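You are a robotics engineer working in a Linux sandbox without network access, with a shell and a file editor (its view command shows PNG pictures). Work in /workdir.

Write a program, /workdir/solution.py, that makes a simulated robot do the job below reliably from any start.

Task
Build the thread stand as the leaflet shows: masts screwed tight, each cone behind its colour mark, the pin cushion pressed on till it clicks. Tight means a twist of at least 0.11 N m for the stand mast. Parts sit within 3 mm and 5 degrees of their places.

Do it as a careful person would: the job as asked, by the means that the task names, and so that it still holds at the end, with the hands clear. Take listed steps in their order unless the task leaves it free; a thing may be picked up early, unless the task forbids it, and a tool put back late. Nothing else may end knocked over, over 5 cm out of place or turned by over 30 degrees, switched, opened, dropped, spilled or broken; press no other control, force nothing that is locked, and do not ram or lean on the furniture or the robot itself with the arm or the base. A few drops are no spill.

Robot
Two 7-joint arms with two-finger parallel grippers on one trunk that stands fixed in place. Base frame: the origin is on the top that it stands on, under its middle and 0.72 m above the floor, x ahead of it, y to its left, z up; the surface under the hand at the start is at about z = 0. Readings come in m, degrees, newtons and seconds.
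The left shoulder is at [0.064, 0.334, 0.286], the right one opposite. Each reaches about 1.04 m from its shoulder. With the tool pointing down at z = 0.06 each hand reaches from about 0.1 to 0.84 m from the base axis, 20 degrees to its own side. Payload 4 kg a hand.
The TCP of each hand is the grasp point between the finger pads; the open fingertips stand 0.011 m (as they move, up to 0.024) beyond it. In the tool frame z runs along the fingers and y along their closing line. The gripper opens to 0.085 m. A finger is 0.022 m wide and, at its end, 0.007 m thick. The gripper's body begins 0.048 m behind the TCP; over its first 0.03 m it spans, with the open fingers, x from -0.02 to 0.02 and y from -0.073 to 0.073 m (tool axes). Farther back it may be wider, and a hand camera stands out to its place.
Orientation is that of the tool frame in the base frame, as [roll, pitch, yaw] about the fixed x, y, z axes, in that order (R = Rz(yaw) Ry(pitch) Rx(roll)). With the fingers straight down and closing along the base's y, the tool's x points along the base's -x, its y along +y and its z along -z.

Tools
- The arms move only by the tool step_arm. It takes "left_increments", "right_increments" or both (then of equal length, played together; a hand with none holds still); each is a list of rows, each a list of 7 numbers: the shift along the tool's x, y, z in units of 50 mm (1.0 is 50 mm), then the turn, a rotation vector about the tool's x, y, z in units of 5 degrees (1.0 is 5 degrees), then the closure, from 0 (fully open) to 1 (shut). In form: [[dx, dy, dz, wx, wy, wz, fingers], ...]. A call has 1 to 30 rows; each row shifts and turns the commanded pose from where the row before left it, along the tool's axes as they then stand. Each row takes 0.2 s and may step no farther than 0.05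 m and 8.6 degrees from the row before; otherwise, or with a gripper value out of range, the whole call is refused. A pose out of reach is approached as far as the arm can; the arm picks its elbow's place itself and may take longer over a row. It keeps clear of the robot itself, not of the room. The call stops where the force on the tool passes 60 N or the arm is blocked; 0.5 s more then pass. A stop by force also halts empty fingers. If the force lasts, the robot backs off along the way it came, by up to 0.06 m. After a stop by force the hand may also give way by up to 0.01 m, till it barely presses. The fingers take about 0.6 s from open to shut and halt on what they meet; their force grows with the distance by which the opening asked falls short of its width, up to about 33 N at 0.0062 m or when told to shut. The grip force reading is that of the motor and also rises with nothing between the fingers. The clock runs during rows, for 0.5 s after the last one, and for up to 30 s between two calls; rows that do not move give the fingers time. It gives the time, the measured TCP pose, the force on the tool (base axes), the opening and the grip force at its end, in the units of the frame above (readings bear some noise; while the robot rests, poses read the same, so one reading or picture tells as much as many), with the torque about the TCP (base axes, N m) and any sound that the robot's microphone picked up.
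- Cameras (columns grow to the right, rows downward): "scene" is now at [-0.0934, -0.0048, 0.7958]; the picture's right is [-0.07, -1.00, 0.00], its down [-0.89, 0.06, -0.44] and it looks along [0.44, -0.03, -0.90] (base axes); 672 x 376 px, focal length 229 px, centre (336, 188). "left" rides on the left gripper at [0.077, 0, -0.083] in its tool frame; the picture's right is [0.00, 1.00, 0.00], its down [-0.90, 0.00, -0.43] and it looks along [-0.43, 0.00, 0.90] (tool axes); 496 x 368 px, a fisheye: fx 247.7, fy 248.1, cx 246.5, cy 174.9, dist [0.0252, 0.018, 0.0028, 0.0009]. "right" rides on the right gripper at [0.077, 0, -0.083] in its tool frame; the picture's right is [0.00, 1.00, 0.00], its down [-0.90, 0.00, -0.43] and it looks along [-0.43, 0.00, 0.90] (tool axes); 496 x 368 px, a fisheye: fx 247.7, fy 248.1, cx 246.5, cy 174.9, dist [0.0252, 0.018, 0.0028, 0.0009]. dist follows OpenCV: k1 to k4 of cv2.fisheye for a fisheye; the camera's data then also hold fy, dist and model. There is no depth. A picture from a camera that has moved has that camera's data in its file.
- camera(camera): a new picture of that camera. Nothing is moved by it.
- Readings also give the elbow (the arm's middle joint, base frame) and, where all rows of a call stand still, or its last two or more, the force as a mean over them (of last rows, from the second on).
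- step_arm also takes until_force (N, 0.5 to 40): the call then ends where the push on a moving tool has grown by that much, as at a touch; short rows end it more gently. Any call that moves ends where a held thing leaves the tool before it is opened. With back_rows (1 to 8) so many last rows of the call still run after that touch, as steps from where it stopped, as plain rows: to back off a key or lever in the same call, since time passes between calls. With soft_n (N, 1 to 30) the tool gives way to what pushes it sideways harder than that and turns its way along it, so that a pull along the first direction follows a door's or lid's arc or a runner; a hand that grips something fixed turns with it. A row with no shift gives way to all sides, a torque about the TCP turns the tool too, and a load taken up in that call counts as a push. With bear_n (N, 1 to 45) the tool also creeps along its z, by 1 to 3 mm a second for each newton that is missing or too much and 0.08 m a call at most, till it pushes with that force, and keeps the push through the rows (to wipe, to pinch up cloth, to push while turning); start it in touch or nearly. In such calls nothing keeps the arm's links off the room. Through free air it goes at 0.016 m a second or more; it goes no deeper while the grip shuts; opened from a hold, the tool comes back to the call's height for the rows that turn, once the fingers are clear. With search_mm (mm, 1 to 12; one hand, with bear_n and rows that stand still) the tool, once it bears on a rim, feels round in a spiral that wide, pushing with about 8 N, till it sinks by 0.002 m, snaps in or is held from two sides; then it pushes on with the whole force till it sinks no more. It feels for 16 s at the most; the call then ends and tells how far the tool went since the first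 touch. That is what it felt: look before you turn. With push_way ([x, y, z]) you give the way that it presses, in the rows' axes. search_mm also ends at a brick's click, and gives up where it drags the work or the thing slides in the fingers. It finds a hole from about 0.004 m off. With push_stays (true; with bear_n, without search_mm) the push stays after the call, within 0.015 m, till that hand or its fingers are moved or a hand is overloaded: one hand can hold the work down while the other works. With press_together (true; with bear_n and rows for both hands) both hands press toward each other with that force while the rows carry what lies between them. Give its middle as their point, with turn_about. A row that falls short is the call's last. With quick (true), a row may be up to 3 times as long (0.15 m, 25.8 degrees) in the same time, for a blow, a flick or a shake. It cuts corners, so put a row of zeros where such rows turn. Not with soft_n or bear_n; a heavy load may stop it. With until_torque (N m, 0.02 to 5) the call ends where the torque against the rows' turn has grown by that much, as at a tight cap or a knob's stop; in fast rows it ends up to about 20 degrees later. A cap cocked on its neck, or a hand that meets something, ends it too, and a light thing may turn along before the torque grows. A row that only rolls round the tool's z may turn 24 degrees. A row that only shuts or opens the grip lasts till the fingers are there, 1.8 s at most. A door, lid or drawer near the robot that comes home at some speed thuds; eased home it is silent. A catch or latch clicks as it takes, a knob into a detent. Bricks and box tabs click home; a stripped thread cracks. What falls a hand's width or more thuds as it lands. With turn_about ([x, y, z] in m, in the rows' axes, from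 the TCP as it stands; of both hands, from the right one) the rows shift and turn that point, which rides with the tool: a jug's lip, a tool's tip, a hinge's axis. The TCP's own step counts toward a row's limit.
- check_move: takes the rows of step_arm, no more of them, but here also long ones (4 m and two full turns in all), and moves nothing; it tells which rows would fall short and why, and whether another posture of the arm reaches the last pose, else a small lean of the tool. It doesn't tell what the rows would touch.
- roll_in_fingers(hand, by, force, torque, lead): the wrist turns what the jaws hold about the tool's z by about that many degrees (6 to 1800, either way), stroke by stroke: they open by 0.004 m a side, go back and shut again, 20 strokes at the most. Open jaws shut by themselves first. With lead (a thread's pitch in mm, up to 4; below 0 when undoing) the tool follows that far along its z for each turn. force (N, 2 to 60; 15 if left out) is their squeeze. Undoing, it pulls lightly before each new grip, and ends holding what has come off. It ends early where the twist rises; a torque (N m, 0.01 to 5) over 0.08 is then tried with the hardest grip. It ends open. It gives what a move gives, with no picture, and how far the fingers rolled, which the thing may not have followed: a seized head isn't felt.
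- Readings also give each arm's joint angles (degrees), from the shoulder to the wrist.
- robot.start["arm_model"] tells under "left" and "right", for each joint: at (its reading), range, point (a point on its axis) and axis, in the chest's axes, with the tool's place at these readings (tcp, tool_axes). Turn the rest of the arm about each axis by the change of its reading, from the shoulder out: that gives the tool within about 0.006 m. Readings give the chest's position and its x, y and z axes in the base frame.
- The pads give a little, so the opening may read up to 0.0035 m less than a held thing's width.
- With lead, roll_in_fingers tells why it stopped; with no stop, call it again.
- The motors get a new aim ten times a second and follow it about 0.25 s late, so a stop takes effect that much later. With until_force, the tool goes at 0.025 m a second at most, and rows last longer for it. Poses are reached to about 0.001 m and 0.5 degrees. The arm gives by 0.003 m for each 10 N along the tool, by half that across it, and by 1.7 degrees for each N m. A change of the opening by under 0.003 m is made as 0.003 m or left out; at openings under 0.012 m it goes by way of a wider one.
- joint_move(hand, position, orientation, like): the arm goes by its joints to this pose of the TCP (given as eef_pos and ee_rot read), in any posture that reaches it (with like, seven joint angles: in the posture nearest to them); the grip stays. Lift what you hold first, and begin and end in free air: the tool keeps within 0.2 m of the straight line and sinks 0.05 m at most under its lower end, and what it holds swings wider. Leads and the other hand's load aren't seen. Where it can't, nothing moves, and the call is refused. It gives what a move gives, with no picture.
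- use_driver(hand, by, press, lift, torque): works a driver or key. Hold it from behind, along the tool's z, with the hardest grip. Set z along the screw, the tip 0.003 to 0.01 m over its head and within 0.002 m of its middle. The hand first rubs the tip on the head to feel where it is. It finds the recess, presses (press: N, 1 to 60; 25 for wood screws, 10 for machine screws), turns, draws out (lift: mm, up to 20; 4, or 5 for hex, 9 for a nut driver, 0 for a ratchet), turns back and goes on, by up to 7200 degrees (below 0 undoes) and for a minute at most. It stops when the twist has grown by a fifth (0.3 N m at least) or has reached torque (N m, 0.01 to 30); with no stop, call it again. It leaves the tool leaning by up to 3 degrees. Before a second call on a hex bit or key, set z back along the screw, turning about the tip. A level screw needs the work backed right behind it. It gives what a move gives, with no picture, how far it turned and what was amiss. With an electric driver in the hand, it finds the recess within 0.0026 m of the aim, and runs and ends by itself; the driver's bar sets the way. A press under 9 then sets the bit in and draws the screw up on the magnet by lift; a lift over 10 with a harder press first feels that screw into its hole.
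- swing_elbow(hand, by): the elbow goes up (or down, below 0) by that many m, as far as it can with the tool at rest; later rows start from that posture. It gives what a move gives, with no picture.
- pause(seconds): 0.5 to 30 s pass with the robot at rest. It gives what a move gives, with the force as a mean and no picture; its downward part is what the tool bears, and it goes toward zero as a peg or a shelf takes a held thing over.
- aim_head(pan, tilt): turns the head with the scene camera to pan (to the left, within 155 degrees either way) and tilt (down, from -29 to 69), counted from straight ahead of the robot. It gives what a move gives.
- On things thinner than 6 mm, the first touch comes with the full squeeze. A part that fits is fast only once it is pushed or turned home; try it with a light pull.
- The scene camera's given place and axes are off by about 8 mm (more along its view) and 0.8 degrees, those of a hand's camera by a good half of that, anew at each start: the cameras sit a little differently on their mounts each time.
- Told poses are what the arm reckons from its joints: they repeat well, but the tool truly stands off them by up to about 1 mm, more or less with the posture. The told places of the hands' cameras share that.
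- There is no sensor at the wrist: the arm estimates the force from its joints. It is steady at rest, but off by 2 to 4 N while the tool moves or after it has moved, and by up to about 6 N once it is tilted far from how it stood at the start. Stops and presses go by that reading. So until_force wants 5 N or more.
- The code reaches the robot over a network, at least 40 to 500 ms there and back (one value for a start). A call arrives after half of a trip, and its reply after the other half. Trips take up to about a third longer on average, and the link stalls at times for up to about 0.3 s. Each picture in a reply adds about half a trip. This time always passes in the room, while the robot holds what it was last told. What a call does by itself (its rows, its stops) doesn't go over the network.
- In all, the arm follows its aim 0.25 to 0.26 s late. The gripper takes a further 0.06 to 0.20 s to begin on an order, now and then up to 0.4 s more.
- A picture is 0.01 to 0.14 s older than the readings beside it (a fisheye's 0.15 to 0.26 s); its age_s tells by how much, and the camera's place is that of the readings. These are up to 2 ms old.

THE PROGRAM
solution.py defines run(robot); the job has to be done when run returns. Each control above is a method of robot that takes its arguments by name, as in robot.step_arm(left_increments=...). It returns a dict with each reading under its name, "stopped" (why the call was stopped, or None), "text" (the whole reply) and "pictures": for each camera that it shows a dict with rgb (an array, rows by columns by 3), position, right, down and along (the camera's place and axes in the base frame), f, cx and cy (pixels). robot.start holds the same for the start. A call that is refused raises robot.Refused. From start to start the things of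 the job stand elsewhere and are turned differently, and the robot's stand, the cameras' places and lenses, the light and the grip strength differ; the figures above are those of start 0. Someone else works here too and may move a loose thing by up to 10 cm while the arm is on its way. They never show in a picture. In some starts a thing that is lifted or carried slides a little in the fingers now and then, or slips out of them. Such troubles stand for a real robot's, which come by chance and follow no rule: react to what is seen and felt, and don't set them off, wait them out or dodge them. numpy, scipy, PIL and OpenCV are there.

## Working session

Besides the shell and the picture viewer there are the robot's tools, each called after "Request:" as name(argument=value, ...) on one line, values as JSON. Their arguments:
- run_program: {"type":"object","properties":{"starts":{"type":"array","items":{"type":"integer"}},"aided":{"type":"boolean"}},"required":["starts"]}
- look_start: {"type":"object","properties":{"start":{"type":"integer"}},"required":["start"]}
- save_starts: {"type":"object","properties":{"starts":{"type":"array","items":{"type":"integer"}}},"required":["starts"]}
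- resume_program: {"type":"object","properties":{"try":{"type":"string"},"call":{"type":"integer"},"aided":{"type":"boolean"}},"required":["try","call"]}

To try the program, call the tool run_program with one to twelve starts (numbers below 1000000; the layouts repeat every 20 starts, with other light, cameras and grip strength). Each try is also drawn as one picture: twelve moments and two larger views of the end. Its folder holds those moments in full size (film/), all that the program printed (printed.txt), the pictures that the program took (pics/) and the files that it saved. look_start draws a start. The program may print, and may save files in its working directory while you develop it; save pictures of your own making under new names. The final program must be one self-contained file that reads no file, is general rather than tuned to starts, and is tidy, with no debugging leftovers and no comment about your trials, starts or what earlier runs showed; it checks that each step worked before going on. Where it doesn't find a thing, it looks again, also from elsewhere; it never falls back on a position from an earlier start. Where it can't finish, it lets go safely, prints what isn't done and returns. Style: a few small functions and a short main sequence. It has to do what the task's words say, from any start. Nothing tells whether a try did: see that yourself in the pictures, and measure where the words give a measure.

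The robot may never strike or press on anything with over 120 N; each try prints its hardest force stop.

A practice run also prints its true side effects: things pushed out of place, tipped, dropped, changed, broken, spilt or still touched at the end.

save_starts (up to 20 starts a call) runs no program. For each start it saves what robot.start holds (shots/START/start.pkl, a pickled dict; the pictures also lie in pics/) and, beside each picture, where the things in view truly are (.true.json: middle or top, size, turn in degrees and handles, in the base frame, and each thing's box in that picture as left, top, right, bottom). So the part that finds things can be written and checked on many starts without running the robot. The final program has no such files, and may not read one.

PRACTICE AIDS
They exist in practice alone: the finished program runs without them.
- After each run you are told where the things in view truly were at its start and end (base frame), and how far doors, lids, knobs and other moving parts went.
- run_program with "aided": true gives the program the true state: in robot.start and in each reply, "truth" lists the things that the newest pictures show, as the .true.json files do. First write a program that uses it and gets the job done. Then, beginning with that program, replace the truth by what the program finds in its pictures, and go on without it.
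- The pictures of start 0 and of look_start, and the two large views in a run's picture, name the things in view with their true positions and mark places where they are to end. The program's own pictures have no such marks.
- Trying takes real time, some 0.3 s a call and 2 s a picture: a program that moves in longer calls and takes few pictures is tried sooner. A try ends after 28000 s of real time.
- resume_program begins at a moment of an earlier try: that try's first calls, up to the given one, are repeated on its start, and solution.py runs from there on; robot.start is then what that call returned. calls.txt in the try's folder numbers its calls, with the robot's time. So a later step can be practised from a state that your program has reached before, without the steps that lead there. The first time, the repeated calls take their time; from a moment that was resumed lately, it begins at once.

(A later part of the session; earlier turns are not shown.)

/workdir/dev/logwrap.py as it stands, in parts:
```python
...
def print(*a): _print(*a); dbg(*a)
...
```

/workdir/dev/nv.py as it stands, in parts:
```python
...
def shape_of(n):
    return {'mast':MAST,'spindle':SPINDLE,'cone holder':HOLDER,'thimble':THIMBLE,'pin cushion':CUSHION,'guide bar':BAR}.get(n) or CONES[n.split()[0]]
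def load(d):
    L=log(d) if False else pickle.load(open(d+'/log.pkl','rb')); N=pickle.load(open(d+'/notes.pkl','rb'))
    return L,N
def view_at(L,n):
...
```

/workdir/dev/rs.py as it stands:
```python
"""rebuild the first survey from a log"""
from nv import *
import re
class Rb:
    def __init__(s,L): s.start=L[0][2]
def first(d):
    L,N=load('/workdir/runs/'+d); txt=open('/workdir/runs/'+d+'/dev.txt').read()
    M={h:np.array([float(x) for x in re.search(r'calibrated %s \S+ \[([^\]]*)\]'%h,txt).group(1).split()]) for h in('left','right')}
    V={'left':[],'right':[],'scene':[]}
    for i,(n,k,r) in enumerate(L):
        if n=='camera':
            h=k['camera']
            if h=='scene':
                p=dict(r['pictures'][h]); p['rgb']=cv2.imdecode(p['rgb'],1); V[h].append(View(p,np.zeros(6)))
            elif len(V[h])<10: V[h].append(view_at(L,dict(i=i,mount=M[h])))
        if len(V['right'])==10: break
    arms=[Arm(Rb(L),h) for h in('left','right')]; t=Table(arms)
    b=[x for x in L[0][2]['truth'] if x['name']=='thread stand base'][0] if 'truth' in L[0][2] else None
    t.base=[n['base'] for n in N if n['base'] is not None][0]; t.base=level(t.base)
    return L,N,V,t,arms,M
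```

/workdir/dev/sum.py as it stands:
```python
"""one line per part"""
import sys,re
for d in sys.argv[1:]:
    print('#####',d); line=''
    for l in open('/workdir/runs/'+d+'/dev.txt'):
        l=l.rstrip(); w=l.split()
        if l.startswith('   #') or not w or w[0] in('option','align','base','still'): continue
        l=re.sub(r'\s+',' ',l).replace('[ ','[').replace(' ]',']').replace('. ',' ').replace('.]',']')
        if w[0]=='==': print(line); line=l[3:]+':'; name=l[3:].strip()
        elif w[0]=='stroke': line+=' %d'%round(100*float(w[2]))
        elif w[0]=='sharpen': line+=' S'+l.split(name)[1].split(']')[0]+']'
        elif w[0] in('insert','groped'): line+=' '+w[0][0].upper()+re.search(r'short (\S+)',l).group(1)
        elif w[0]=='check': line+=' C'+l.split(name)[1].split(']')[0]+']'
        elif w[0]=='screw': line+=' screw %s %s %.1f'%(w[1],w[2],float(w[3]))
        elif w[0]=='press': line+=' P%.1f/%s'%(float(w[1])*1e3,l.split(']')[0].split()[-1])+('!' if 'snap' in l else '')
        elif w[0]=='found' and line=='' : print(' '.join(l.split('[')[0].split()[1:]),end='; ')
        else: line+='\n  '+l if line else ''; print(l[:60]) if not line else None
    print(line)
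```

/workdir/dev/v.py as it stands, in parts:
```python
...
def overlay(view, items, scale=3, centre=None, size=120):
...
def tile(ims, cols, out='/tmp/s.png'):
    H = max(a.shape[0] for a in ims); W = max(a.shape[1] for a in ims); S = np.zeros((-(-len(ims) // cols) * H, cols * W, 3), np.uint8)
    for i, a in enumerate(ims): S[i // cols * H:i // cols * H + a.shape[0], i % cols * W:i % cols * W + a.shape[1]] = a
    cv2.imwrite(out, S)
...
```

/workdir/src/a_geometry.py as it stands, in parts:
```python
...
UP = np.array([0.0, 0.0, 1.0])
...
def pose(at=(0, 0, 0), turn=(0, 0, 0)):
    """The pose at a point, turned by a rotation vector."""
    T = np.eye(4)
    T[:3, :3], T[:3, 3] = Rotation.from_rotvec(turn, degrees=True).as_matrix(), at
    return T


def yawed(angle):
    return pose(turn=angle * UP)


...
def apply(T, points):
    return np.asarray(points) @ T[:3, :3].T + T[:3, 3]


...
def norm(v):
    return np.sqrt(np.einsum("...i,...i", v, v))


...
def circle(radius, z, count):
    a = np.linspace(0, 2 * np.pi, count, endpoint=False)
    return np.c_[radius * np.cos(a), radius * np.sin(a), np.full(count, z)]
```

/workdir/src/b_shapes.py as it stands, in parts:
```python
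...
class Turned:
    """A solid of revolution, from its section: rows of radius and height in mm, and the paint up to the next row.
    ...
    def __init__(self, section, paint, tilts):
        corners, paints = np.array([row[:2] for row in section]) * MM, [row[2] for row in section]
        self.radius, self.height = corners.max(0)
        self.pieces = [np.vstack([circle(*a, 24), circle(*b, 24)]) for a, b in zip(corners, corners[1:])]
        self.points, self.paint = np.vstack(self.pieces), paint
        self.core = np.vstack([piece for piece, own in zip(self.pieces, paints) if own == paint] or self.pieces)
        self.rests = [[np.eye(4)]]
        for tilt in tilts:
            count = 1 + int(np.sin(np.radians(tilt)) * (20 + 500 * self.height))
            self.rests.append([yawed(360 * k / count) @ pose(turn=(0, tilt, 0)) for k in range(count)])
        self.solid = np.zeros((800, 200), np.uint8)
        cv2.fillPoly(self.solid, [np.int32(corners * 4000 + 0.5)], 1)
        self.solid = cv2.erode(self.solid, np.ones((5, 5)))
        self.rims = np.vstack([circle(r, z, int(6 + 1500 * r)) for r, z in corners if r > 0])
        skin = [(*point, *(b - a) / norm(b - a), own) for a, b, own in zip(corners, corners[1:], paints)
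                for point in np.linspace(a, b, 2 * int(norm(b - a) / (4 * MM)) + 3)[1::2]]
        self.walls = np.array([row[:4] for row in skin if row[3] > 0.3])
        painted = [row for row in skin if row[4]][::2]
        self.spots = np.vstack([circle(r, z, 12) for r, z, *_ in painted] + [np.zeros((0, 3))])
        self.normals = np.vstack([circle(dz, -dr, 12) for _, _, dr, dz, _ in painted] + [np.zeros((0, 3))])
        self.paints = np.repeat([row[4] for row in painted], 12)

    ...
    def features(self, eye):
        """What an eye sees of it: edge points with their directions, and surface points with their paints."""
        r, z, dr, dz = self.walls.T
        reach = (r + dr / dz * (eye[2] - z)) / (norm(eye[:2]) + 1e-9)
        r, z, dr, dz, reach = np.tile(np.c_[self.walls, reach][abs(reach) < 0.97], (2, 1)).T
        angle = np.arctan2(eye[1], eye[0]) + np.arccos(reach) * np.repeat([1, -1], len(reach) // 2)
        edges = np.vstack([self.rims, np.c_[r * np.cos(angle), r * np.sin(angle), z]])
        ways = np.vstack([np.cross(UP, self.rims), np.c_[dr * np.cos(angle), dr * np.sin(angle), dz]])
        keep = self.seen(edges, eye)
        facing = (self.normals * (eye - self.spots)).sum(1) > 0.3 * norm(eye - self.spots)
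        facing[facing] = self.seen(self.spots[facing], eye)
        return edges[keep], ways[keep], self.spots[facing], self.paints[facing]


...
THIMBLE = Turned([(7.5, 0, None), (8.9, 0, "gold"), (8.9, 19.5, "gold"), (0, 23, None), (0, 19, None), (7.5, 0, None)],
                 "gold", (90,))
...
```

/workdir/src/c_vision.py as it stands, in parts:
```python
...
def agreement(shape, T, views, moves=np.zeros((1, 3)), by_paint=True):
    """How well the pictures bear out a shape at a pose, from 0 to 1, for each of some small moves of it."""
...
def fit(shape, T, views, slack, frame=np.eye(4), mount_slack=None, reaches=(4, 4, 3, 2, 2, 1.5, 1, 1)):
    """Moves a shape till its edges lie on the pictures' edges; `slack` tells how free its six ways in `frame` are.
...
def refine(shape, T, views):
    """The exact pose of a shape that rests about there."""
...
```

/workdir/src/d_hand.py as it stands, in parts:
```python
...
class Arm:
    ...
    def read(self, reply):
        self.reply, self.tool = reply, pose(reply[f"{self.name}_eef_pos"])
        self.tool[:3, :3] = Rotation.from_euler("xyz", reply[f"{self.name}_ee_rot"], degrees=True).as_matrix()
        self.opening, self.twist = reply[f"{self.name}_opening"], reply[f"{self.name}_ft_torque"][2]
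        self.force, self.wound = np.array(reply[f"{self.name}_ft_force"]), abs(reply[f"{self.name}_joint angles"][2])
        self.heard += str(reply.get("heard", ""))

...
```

```bash
cd /workdir; python3 dev/sum.py 013_start4 013_start10 013_start0 013_start17| uniq | cut -c1-260 | head -120
```

```text
##### 013_start4
calibrated left 0.69 [0.0035 0.0026 -0.0079 0.2208 0.1477 0.
calibrated right 0.7 [-0.0012 0.0012 -0.0012 0.3763 -0.0971 
guide bar 0.62; cone holder 0.56; cone holder 0.53; cone holder 0.51; cone holder 0.45; blue cone 0.55; red cone 0.48; cream cone 0.49; green cone 0.5; pin cushion 0.59; mast 0.44; mast 0.42; thimble 0.59; 
mast: S 0.62 [0 -0.3 -0.2] I-0.0 C 0.57 [-0.8 0 -0.7] screw right 120 1.7 C 0.49 [0.8 -0.8 -1.6] 4 6 10 1 2 9 3 -3 8 11 -9 22 25 C 0.61 [-0.9 0.1 -2.2]
mast: S 0.55 [-0.5 0.4 -0.2] I0.7 C 0.59 [-0.6 -0.8 -1.2] screw right 120 1.7 C 0.47 [0.4 -0.7 -1.3] 4 -13 -4 11 -1 3 3 3 -8 -5 14 4 51 38 C 0.58 [-0.7 0.2 -2.1]
spindle: S 0.25 [0.2 -0.3 0] I0.3 C 0.45 [-0.6 -0.5 0.2]
spindle: S 0.59 [-0.3 -0.1 -0] I0.4 C 0.66 [-0.1 -0.5 0.1]
spindle: S 0.66 [-0.4 -0.3 -0] I-0.3 C 0.62 [0.3 -0.1 -0.6]
spindle: S 0.67 [0.3 -0.2 -0] I12.6 I12.1 G-0.6 C 0.48 [-0.4 -0.2 0.1]
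cone holder: S 0.71 [-0.6 -0.9 0.3] I-0.1 C 0.53 [-1.4 0.5 -0.2]
cone holder: S 0.71 [0.1 0.1 0.1] I0.2 C 0.57 [0.3 -1.9 0.6]
cone holder: S 0.71 [0.3 -0 0.2] I0.7 C 0.51 [-0.4 0.2 0.6]
cone holder: S 0.62 [0.3 0.5 0.6] I-0.2 C 0.55 [-0.3 -0.9 -0.1]
thimble: S 0.7 [0.9 1.1 0] I0.2 C 0.7 [0.5 -0.3 -0.3]
pin cushion: S 0.7 [0.1 0.9 -0.1] I0.9 C 0.76 [-0.5 0 1.4] P74.3/0.8 P74.3/0.9 P74.1/0.7 P74.1/0.1 P74.1/0.5 P74.1/1.3 P74.1/0.7 P74.1/1.2 C 0.73 [-0.1 -0.3 1.9]
  Trouble: the pin cushion does not click
pin cushion: P73.9/0.7 P73.9/0.9 P73.9/1.4 P73.9/0.4 P73.9/0.5 P73.9/0.7 P73.9/2.6 P73.9/1.3 C 0.7 [-0.3 0.2 1]
  Trouble: the pin cushion does not click
pin cushion: P74.3/0.6 P74.3/1.2 P74.3/0.4 P74.1/0.9 P74.1/1.8 P74.1/1.3 P74.1/1.8 P74.1/1.5 C 0.71 [-0.2 0.5 1.9]
  Trouble: the pin cushion does not click
pin cushion: P74.0/2 P74.0/1.5 P74.0/1.7 P73.9/1.8 P73.9/1 P73.9/1.5 P73.9/0.8 P73.9/0.6 C 0.7 [0.2 0.2 1.4]
  Trouble: the pin cushion does not click
pin cushion: P74.2/1.6 P74.2/2.1 P74.2/2.1 P74.2/1.1 P74.2/2.2 P73.9/1.3 P73.9/0.5 P73.9/1.9 C 0.71 [0.4 -0.4 1.7]
  Trouble: the pin cushion does not click
pin cushion: P74.3/2.7 P74.0/2.2 P74.0/2.1 P74.0/1.8 P74.0/0.5 P74.0/1.7 P74.0/0.8 P74.0/0.9 C 0.73 [0.1 -0.5 1.5]
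  Trouble: the pin cushion does not click
pin cushion: P74.1/2.4 P74.1/1.5 P74.1/1 P74.1/2.2 P74.1/1.6 P74.1/2.3 P74.2/1.7 P74.1/1.5 C 0.7 [-0.5 -0.3 1.5]
  Trouble: the pin cushion does not click
pin cushion: P74.1/2 P74.1/2.2 P74.1/2.4 P74.1/0.9 P74.1/2.2 P74.1/2.1 P74.1/1.3 P74.1/2.8 C 0.71 [-0.4 0.4 1.2]
  Trouble: the pin cushion does not click
pin cushion: P74.2/3.3 P74.2/3.1 P74.2/1.5 P74.1/2.1 P74.1/1.4 P74.1/1.3 P74.1/1.9 P74.1/2.1 C 0.71 [-0.4 0.3 1.8]
  Trouble: the pin cushion does not click
pin cushion: P74.1/2.7 P74.1/2 P74.1/1.5 P74.0/2.3 P74.0/2.7 P73.9/0.9 P73.9/1.7 P73.9/2.6 C 0.71 [-0.3 0.4 1.4]
  Trouble: the pin cushion does not click
pin cushion: P74.2/2.3 P74.2/1.2 P74.2/2.1 P74.3/1.5 P74.3/2.9 P74.3/2.5 P73.6/1.1! C 0.71 [-0.1 0.1 0.5]
blue cone: S 0.05 [6.2 2.4 0]
  Trouble: the blue cone is not where it was
  found blue cone 0.58 [0.2192 -0.3519 0.0097] [0 0 0]
blue cone: S 0.73 [-1.8 1.1 -0.5] I0.7 C 0.66 [1.1 -0.5 -2]
red cone: S 0.67 [-1.1 1.5 -0.4] I0.5 C 0.69 [1.1 -1.7 -2.1]
cream cone: S 0.51 [-1.5 -0.6 -0.2] I0.9 C 0.57 [-0.4 -1.4 -3.2]
green cone: S 0.67 [-1.8 -0 -0.4] I0.6 C 0.67 [0.3 -0.9 -2.1]
guide bar: S 0.68 [0.2 0.3 0.2] I-0.3 C 0.73 [0.5 0.2 -0.3]
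  The thread stand is built.
##### 013_start10
calibrated left 0.74 [0.0013 -0.0015 0.0101 0.161 -0.3507 0.
calibrated right 0.64 [0.0015 -0.0037 -0.0071 -0.0019 0.5214
guide bar 0.59; cone holder 0.6; cone holder 0.58; cone holder 0.58; cone holder 0.53; blue cone 0.59; red cone 0.57; cream cone 0.45; green cone 0.55; pin cushion 0.29; mast 0.53; mast 0.49; thimble 0.27; 
mast: S 0.58 [-0.6 -0.2 -0.1] I0.1 C 0.63 [0.2 -1.1 -2.8] screw right 120 1.9 C 0.61 [0.7 0.1 -0] -11 -2 -2 6 -1 4 2 6 3 -4 -1 11 14 3 4 13 12 10 9 10 17 10 9
  Trouble: the mast does not get tight
  found thimble 0.32 [0.3772 0.199 0.0142] [-82 2 0]
mast: screw right 120 1.9 C 0.59 [0.3 0.4 -2.7] 12 18 11 15 10 20 10 14 19 31 20 13 12 15 8 21 11 13 19 15 C 0.59 [-0.4 0 -0.8]
mast: S 0.58 [-0.6 -0.4 -0.2] I-0.1 C 0.62 [-0.5 -0.4 -1.5] screw right 120 1.6 C 0.55 [0.5 -0.6 -0.1] 15 3 17 1 5 7 11 1 11 3 4 25 25 C 0.6 [-0.5 0.2 -1.5]
spindle: S 0.53 [-0.7 -0.9 -0] I-0.2 C 0.51 [0 -0.3 -0.1]
spindle: S 0.67 [-0.6 -0.5 -0.1] I-0.4 C 0.66 [0.3 0.1 -0.1]
spindle: S 0.65 [-0.4 -0.7 -0] I0.1 C 0.57 [0.4 -0.3 0.2]
spindle: S 0.58 [-0.6 -0.8 -0] I0.5 C 0.62 [0.2 -0.3 -0.3]
cone holder: S 0.7 [0.1 -0 0.3] I0.6 C 0.45 [0.8 -1.4 0.5]
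cone holder: S 0.69 [-0.1 0.1 0.3] I0.5 C 0.5 [1.5 -0.3 0.5]
cone holder: S 0.08 [-2.3 -7.3 -0]
  Trouble: the cone holder is not where it was
  found cone holder 0.52 [0.4086 0.3291 0.0082] [0 0 0]
cone holder: S 0.69 [-0.2 0 0.2] I0.5 C 0.52 [0.2 0.2 0.8]
cone holder: S 0.64 [0.9 -0 0.4]
  Trouble: the left arm was stopped: stopped in row 11 (left hand): the held thing left the tool; the commanded pose is now the measured one
  found cone holder 0.56 [0.2468 0.3048 0.0083] [0 -0 0]
cone holder: S 0.7 [-0.1 0.1 0.2] I-0.1 C 0.49 [0.3 -1.5 0.2]
thimble:
  Trouble: no hand can take the thimble to its seat
thimble:
  Trouble: no hand can take the thimble to its seat
thimble:
  Trouble: no hand can take the thimble to its seat
thimble:
  Trouble: no hand can take the thimble to its seat
thimble:
  Trouble: no hand can take the thimble to its seat
thimble:
  Trouble: no hand can take the thimble to its seat
thimble:
  Trouble: no hand can take the thimble to its seat
thimble:
  Trouble: no hand can take the thimble to its seat
thimble:
  Trouble: no hand can take the thimble to its seat
thimble:
  Trouble: no hand can take the thimble to its seat
thimble:
  Trouble: no hand can take the thimble to its seat
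  Not done: thimble, pin cushion, blue cone, red cone, cream cone, green cone, guide bar
##### 013_start0
calibrated left 0.84 [0.001 -0.0013 -0.0021 -0.25 0.1893 -0.
calibrated right 0.81 [0.0048 0.0052 -0.0078 0.5324 -0.0041 
guide bar 0.7; cone holder 0.56; cone holder 0.56; cone holder 0.56; cone holder 0.56; blue cone 0.57; red cone 0.48; cream cone 0.49; green cone 0.52; pin cushion 0.52; mast 0.45; mast 0.42; thimble 0.52; 
mast: S 0.61 [0.1 -0 -0.2] I1.1 C 0.62 [-0.7 -0.5 -0.1] screw right 120 1.6 C 0.52 [-0.6 -0.8 -0.5] 13 -3 -5 -9 -6 2 -1 -5 4 7 3 0 16 0 28 21 C 0.55 [-0.2 0.5 -2]
mast: S 0.53 [0.3 -0.5 -0.2] I1.4 C 0.52 [-0.3 -0.4 0.3] screw left 60 10.1
  Trouble: the left hand has no free way
mast: screw left 60 16.1
  Trouble: the left hand has no free way
mast: screw left 60 16.1
  Trouble: the left hand has no free way
mast: screw left 60 16.1
  Trouble: the left hand has no free way
mast: screw left 60 16.1
  Trouble: the left hand has no free way
mast: screw left 60 16.1
  Trouble: the left hand has no free way
mast: screw left 60 16.1
  Trouble: the left hand has no free way
mast: screw left 60 16.1
  Trouble: the left hand has no free way
mast: screw left 60 16.1
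  Trouble: the left hand has no free way
mast: screw left 60 16.1
  Trouble: the left hand has no free way
mast: screw left 60 16.1
  Trouble: the left hand has no free way
mast: screw left 60 16.1
  Trouble: the left hand has no free way
```

```bash
cd /workdir/dev; cat > t12.py <<'E'
from rs import *
L,N,V,t,arms,M=first('013_start10'); wide=[V[h][4:] for h in('left','right')]
c=np.array([0.373,-0.4,0.009]); ims=[]
T=pose(c)@yawed(-100)@pose(turn=(0,90,0))@pose(-0.0115*UP); T=refine(THIMBLE,T,wide[1])
for v in wide[1]: ims.append(overlay(v,[],5,c,44))
for v in wide[1]: ims.append(overlay(v,[(THIMBLE,T)],5,c,44))
tile(ims,6)
E
OMP_NUM_THREADS=1 python3 t12.py
```

```text
(no output)
```

View /tmp/s.png

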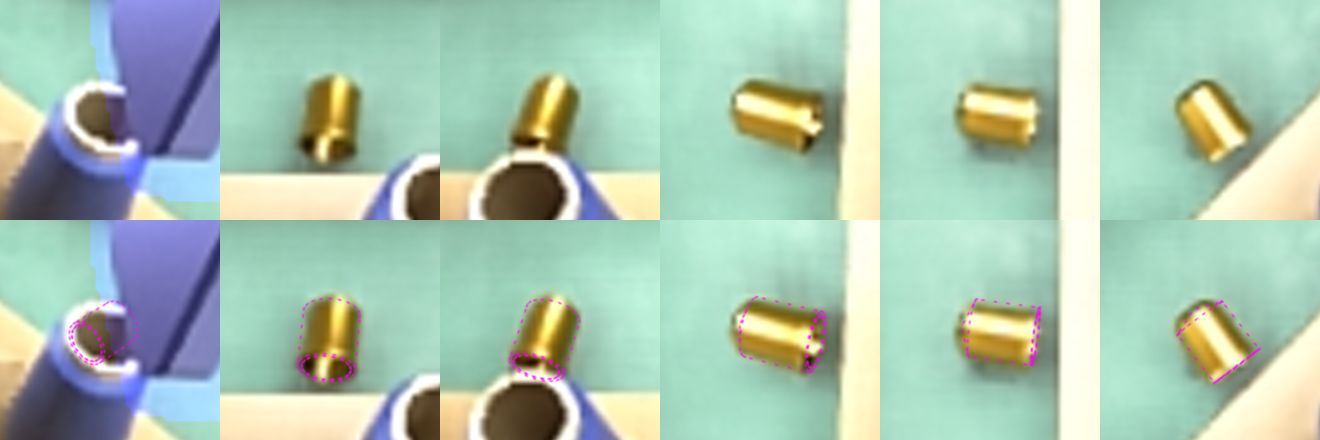

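```bash
cd /workdir; grep -l roll_in runs/*/calls.txt; for d in $(grep -l roll_in runs/*/calls.txt | xargs -n1 dirname); do echo "## $d"; grep -h "roll_in" $d/dev.txt $d/printed.txt 2>/dev/null | cut -c1-600 | head -6; done; cat runs/014_start10/solution.py runs/014_start10/printed.txt
```

```text
runs/005_start11/calls.txt
runs/006_start11/calls.txt
runs/007_start11/calls.txt
runs/008_start11/calls.txt
## runs/005_start11
roll_in_fingers {'hand': 'right', 'by': 720, 'force': 20, 'torque': 0.15, 'lead': 1.25} 49.1   72.5 [0.3867, 0.1064, 0.1438] [-178.7, -0.6, -0.4] F [-0.9, -1.2, -0.4] T [0.19, -0.14, 0.02] o 0.0327 0.2 | None | ['fingers rolled: 720.0', 'strokes: 5']
roll_in_fingers {'hand': 'right', 'by': 720, 'force': 20, 'torque': 0.15, 'lead': 1.25} 61.3   137.1 [0.3869, 0.1069, 0.1414] [-179.5, -0.4, 8.1] F [-1.1, -0.5, -0.2] T [0.11, -0.23, 0.16] o 0.0327 0.0 | the twist at the wrist rose to the torque asked for | ['fingers rolled: 687.0', 'strokes: 7', 'stopped: the twist at the wrist rose to the torque asked for']
## runs/006_start11
## runs/007_start11
roll_in_fingers {'hand': 'right', 'by': 1800, 'force': 20, 'torque': 0.15, 'lead': 1.25} 71.5   223.1 [0.4027, -0.1331, 0.1378] [-179.9, 0.9, -130.5] F [0.3, -0.1, -0.2] T [0.07, 0.1, 0.11] o 0.0324 0.1 | None | ['fingers rolled: 1030.0', 'strokes: 6']
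## runs/008_start11
def run(robot):
    def go(rows, **k): return robot.step_arm(right_increments=rows, **k)
    def roll(deg, n, c): return [[0, 0, 0, 0, 0, deg / n / 5, c]] * n
    o = 1 - 0.030 / 0.085
    r = robot.start; y0 = r['right_ee_rot'][2]
    for k, thr in enumerate([0.12, 0.15, 0.12, 0.15, 0.2, 0.12, 0.15, 0.15, 0.15, 0.15, 0.15, 0.15, 0.15, 0.15, 0.15, 0.15,0.2, 0.2, 0.25, 0.25, 0.3, 0.3, 0.4]):
        back = y0 + 120 - r['right_ee_rot'][2]
        go(roll(-back, 15, o) + roll(0, 2, o))
        a = go(roll(0, 1, 1))
        b = go(roll(120, 20, 1), until_torque=thr)
        r = go(roll(0, 1, o))
        print(k, thr, 'turned', round(a['right_ee_rot'][2] - b['right_ee_rot'][2]), a['right_ft_torque'][2], b['right_ft_torque'][2], r['right_ft_torque'][2], (b['stopped'] or '')[:18])
0 0.12 turned 39 -0.06 0.02 0.04 stopped in row 8 (
1 0.15 turned 33 -0.07 0.01 0.01 stopped in row 6 (
2 0.12 turned 120 0.01 -0.01 -0.01 
3 0.15 turned 120 0.06 -0.13 -0.12 
4 0.2 turned 99 -0.06 0.03 0.06 stopped in row 17 
5 0.12 turned 120 0.09 0.07 0.08 
6 0.15 turned 120 0.01 -0.08 -0.06 
7 0.15 turned 120 -0.02 0.04 -0.02 
8 0.15 turned 72 -0.03 0.08 0.08 stopped in row 14 
9 0.15 turned 105 -0.02 0.01 0.02 stopped in row 19 
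10 0.15 turned 13 -0.07 -0.04 -0.02 stopped in row 4 (
11 0.15 turned 120 -0.01 -0.03 0.0 
12 0.15 turned 41 -0.05 0.07 0.02 stopped in row 9 (
13 0.15 turned 61 -0.05 0.02 0.1 stopped in row 12 
14 0.15 turned 12 -0.01 -0.18 -0.04 stopped in row 3 (
15 0.15 turned 8 -0.04 -0.14 -0.02 stopped in row 3 (
16 0.2 turned 2 -0.06 -0.2 -0.04 stopped in row 2 (
17 0.2 turned 2 -0.03 -0.18 -0.03 stopped in row 2 (
18 0.25 turned 6 -0.1 -0.11 -0.02 stopped in row 3 (
19 0.25 turned 11 -0.01 -0.09 0.02 stopped in row 3 (
20 0.3 turned 5 -0.01 -0.14 0.08 stopped in row 3 (
21 0.3 turned 41 -0.03 -0.17 0.0 stopped in row 9 (
22 0.4 turned 119 0.03 0.17 0.01 
```

```bash
cd /workdir; grep -oh "heard: [a-z ,]*" runs/*/dev.txt | sort | uniq -c; cd dev; cat > t13.py <<'E'
from nv import *
L,N=load('/workdir/runs/013_start4'); ims=[]; im2=[]
for n in N:
    if n['name'] in('thimble','pin cushion') and n['what'] in('sharpen','align','check') and len(ims)<7:
        if n['what']=='align' and ims and last=='align': continue
        last=n['what']
        v=view_at(L,n); s=shape_of(n['name']); c=apply(n['T'],s.height/2*UP); sz,sc=(52,4) if s is THIMBLE else (104,2)
        ims.append(overlay(v,[],sc,c,sz)); im2.append(overlay(v,[(s,n['T'])],sc,c,sz))
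tile(ims[:6]+im2[:6],6)
E
OMP_NUM_THREADS=1 python3 t13.py
```

```text
      3 heard: snap
      1 heard: thud
```

View /tmp/s.png

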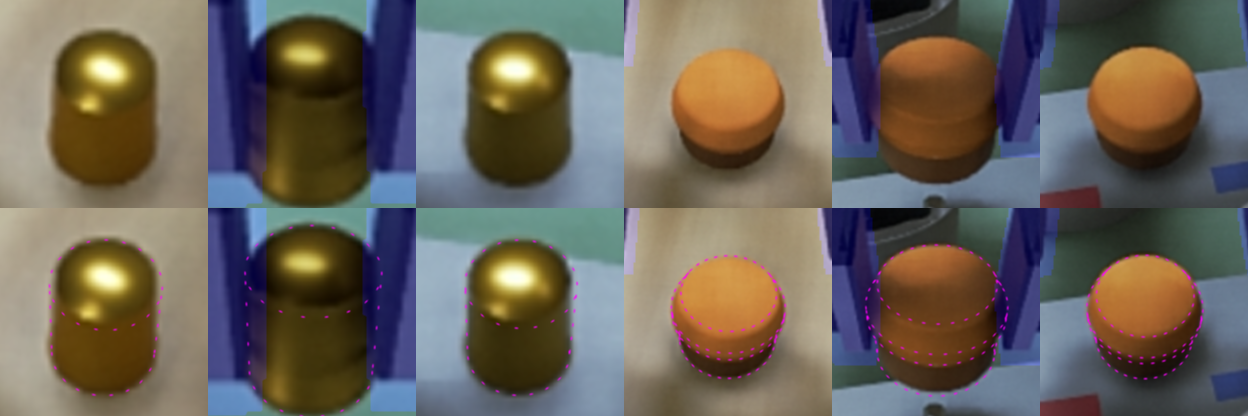

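```bash
cd /workdir; python3 - <<'E'
import re
p='src/b_shapes.py'; s=open(p).read()
s=s.replace('''        self.rims = np.vstack([circle(r, z, int(6 + 1500 * r)) for r, z in corners if r > 0])
''','''        slopes = np.diff(corners, axis=0)
        slopes = np.vstack([slopes[-1], slopes, slopes[0]])
        slopes = slopes[:, ::-1] * (1, -1) / norm(slopes)[:, None]
        self.rims, *self.flanks = (np.vstack([circle(*row, int(6 + 1500 * r)) for row, (r, _) in zip(rows, corners) if r > 0])
                                   for rows in (corners, slopes, slopes[1:]))
''')
s=s.replace('''        self.walls = np.array([row[:4] for row in skin if row[3] > 0.3])''','''        self.walls = np.array([row[:4] for row in skin if row[3] > 0.1])''')
s=s.replace('''        edges = np.vstack([self.rims, np.c_[r * np.cos(angle), r * np.sin(angle), z]])
        ways = np.vstack([np.cross(UP, self.rims), np.c_[dr * np.cos(angle), dr * np.sin(angle), dz]])
''','''        (below, above), way = self.flanks, eye - self.rims
        rims = self.rims[((below * above).sum(1) < 0.9) | ((below * way).sum(1) * (above * way).sum(1) < 0)]
        edges = np.vstack([rims, np.c_[r * np.cos(angle), r * np.sin(angle), z]])
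        ways = np.vstack([np.cross(UP, rims), np.c_[dr * np.cos(angle), dr * np.sin(angle), dz]])
''')
open(p,'w').write(s)
E
cd dev; cat > t14.py <<'E'
from rs import *
VS=[]
for d in('013_start4','012_start4','012_start11','011_start11','011_start4'):
    try: L,N=load('/workdir/runs/'+d)
    except Exception as e: print(d,e); continue
    for n in N:
        if n['name']=='thimble' and n['what'] in('sharpen','check','align'): VS.append(([view_at(L,n)],n['T'],(0.002,0.002,0.001,0,0,0)))
L,N,V,t,arms,M=first('013_start10'); wide=V['right'][5:]
c=np.array([0.373,-0.4,0.009]); T0=pose(c)@yawed(-100)@pose(turn=(0,90,0))@pose(-0.0115*UP)
print(len(VS))
for r0 in(8.8,9.1):
  for r1 in(7.6,8,8.4):
    for z1 in(18,19,20):
        h=23-z1
        S=Turned([(7.5,0,None),(r0,0,'gold'),(r1,z1,'gold'),(0.78*r1,z1+0.55*h,'gold'),(0.43*r1,z1+0.88*h,'gold'),(0,23,None),(0,19,None),(7.5,0,None)],'gold',(90,))
        sc=[agreement(S,fit(S,T,v,sl),v,by_paint=False)[0] for v,T,sl in VS]
        a=agreement(S,refine(S,T0,wide),wide,by_paint=False)[0]; b=agreement(S,refine(S,T0@pose(0.023*UP,(0,180,0)),wide),wide,by_paint=False)[0]
        print(r0,r1,z1,round(np.mean(sc),3),round(a,3),round(b,3))
E
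OMP_NUM_THREADS=1 python3 t14.py
```

```text
8
8.8 7.6 18 0.404 0.245 0.255
8.8 7.6 19 0.467 0.314 0.263
8.8 7.6 20 0.605 0.349 0.372
8.8 8 18 0.462 0.284 0.251
8.8 8 19 0.514 0.323 0.271
8.8 8 20 0.645 0.355 0.383
8.8 8.4 18 0.477 0.298 0.255
8.8 8.4 19 0.633 0.328 0.35
8.8 8.4 20 0.638 0.358 0.386
9.1 7.6 18 0.417 0.235 0.221
9.1 7.6 19 0.49 0.311 0.245
9.1 7.6 20 0.604 0.348 0.351
9.1 8 18 0.491 0.272 0.229
9.1 8 19 0.539 0.324 0.252
9.1 8 20 0.643 0.355 0.402
9.1 8.4 18 0.504 0.296 0.224
9.1 8.4 19 0.655 0.328 0.358
9.1 8.4 20 0.645 0.354 0.364
```

```bash
cd /workdir/dev; cat > t14.py <<'E'
from rs import *
VS=[]
for d in('013_start4','012_start4','012_start11'):
    try: L,N=load('/workdir/runs/'+d)
    except Exception as e: print(d,e); continue
    for n in N:
        if n['name']=='thimble' and n['what'] in('sharpen','check','align'): VS.append(([view_at(L,n)],n['T'],(0.002,0.002,0.001,0,0,0)))
L,N,V,t,arms,M=first('013_start10'); wide=V['right'][5:]
c=np.array([0.373,-0.4,0.0088]); 
def flat(S,yaw,tilt):
    T0=pose(c)@yawed(yaw)@pose(turn=(0,tilt,0))@pose(-0.0115*UP)
    return fit(S,T0,wide,(0.005,0.005,0.0004,0,0,4))
g='gold'
SH={'crease+bore':[(7.5,0,None),(9,0,g),(8.3,19.5,g),(6.5,21.4,g),(3.6,22.6,g),(0,23,None),(0,19,None),(7.5,0,None)],
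 'crease':[(0,0,None),(9,0,g),(8.3,19.5,g),(6.5,21.4,g),(3.6,22.6,g),(0,23,None)],
 'smooth':[(0,0,None),(9,0,g),(8.3,19,g),(7.9,19.9,g),(6.9,20.9,g),(5.2,22,g),(2.8,22.8,g),(0,23,None)],
 'smooth2':[(0,0,None),(9,0,g),(8.2,19.3,g),(7.8,20.2,g),(6.8,21.3,g),(5.2,22.2,g),(2.8,22.9,g),(0,23,None)],
 'smooth+bore':[(7.5,0,None),(9,0,g),(8.3,19,g),(7.9,19.9,g),(6.9,20.9,g),(5.2,22,g),(2.8,22.8,g),(0,23,None),(0,19,None),(7.5,0,None)]}
ims=[]
for k,sec in SH.items():
    S=Turned(sec,'gold',(90,))
    sc=[agreement(S,fit(S,T,v,sl),v,by_paint=False)[0] for v,T,sl in VS]
    a,b=flat(S,-100,92),flat(S,80,92)
    print(k,round(np.mean(sc),3),[agreement(S,x,wide,by_paint=p).round(3) for p in(False,True) for x in(a,b)], np.array([[agreement(S,x,[v],by_paint=False)[0] for v in wide] for x in(a,b)]).round(2).tolist())
    if k=='smooth': ims=[overlay(v,[(S,x)],7,c,32) for x in(a,b) for v in wide]
tile(ims,5)
E
OMP_NUM_THREADS=1 python3 t14.py
```

```text
crease+bore 0.65 [array([0.32]), array([0.33]), array([0.23]), array([0.2])] [[0.34, 0.3, 0.24, 0.29, 0.27], [0.2, 0.36, 0.24, 0.31, 0.35]]
crease 0.65 [array([0.39]), array([0.4]), array([0.27]), array([0.28])] [[0.44, 0.38, 0.38, 0.31, 0.24], [0.45, 0.39, 0.35, 0.37, 0.23]]
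smooth 0.727 [array([0.45]), array([0.53]), array([0.31]), array([0.36])] [[0.47, 0.43, 0.43, 0.34, 0.34], [0.48, 0.47, 0.51, 0.58, 0.34]]
smooth2 0.729 [array([0.44]), array([0.54]), array([0.3]), array([0.37])] [[0.46, 0.39, 0.43, 0.34, 0.36], [0.45, 0.47, 0.52, 0.6, 0.38]]
smooth+bore 0.727 [array([0.37]), array([0.47]), array([0.27]), array([0.31])] [[0.36, 0.29, 0.25, 0.35, 0.41], [0.24, 0.48, 0.43, 0.51, 0.46]]
```

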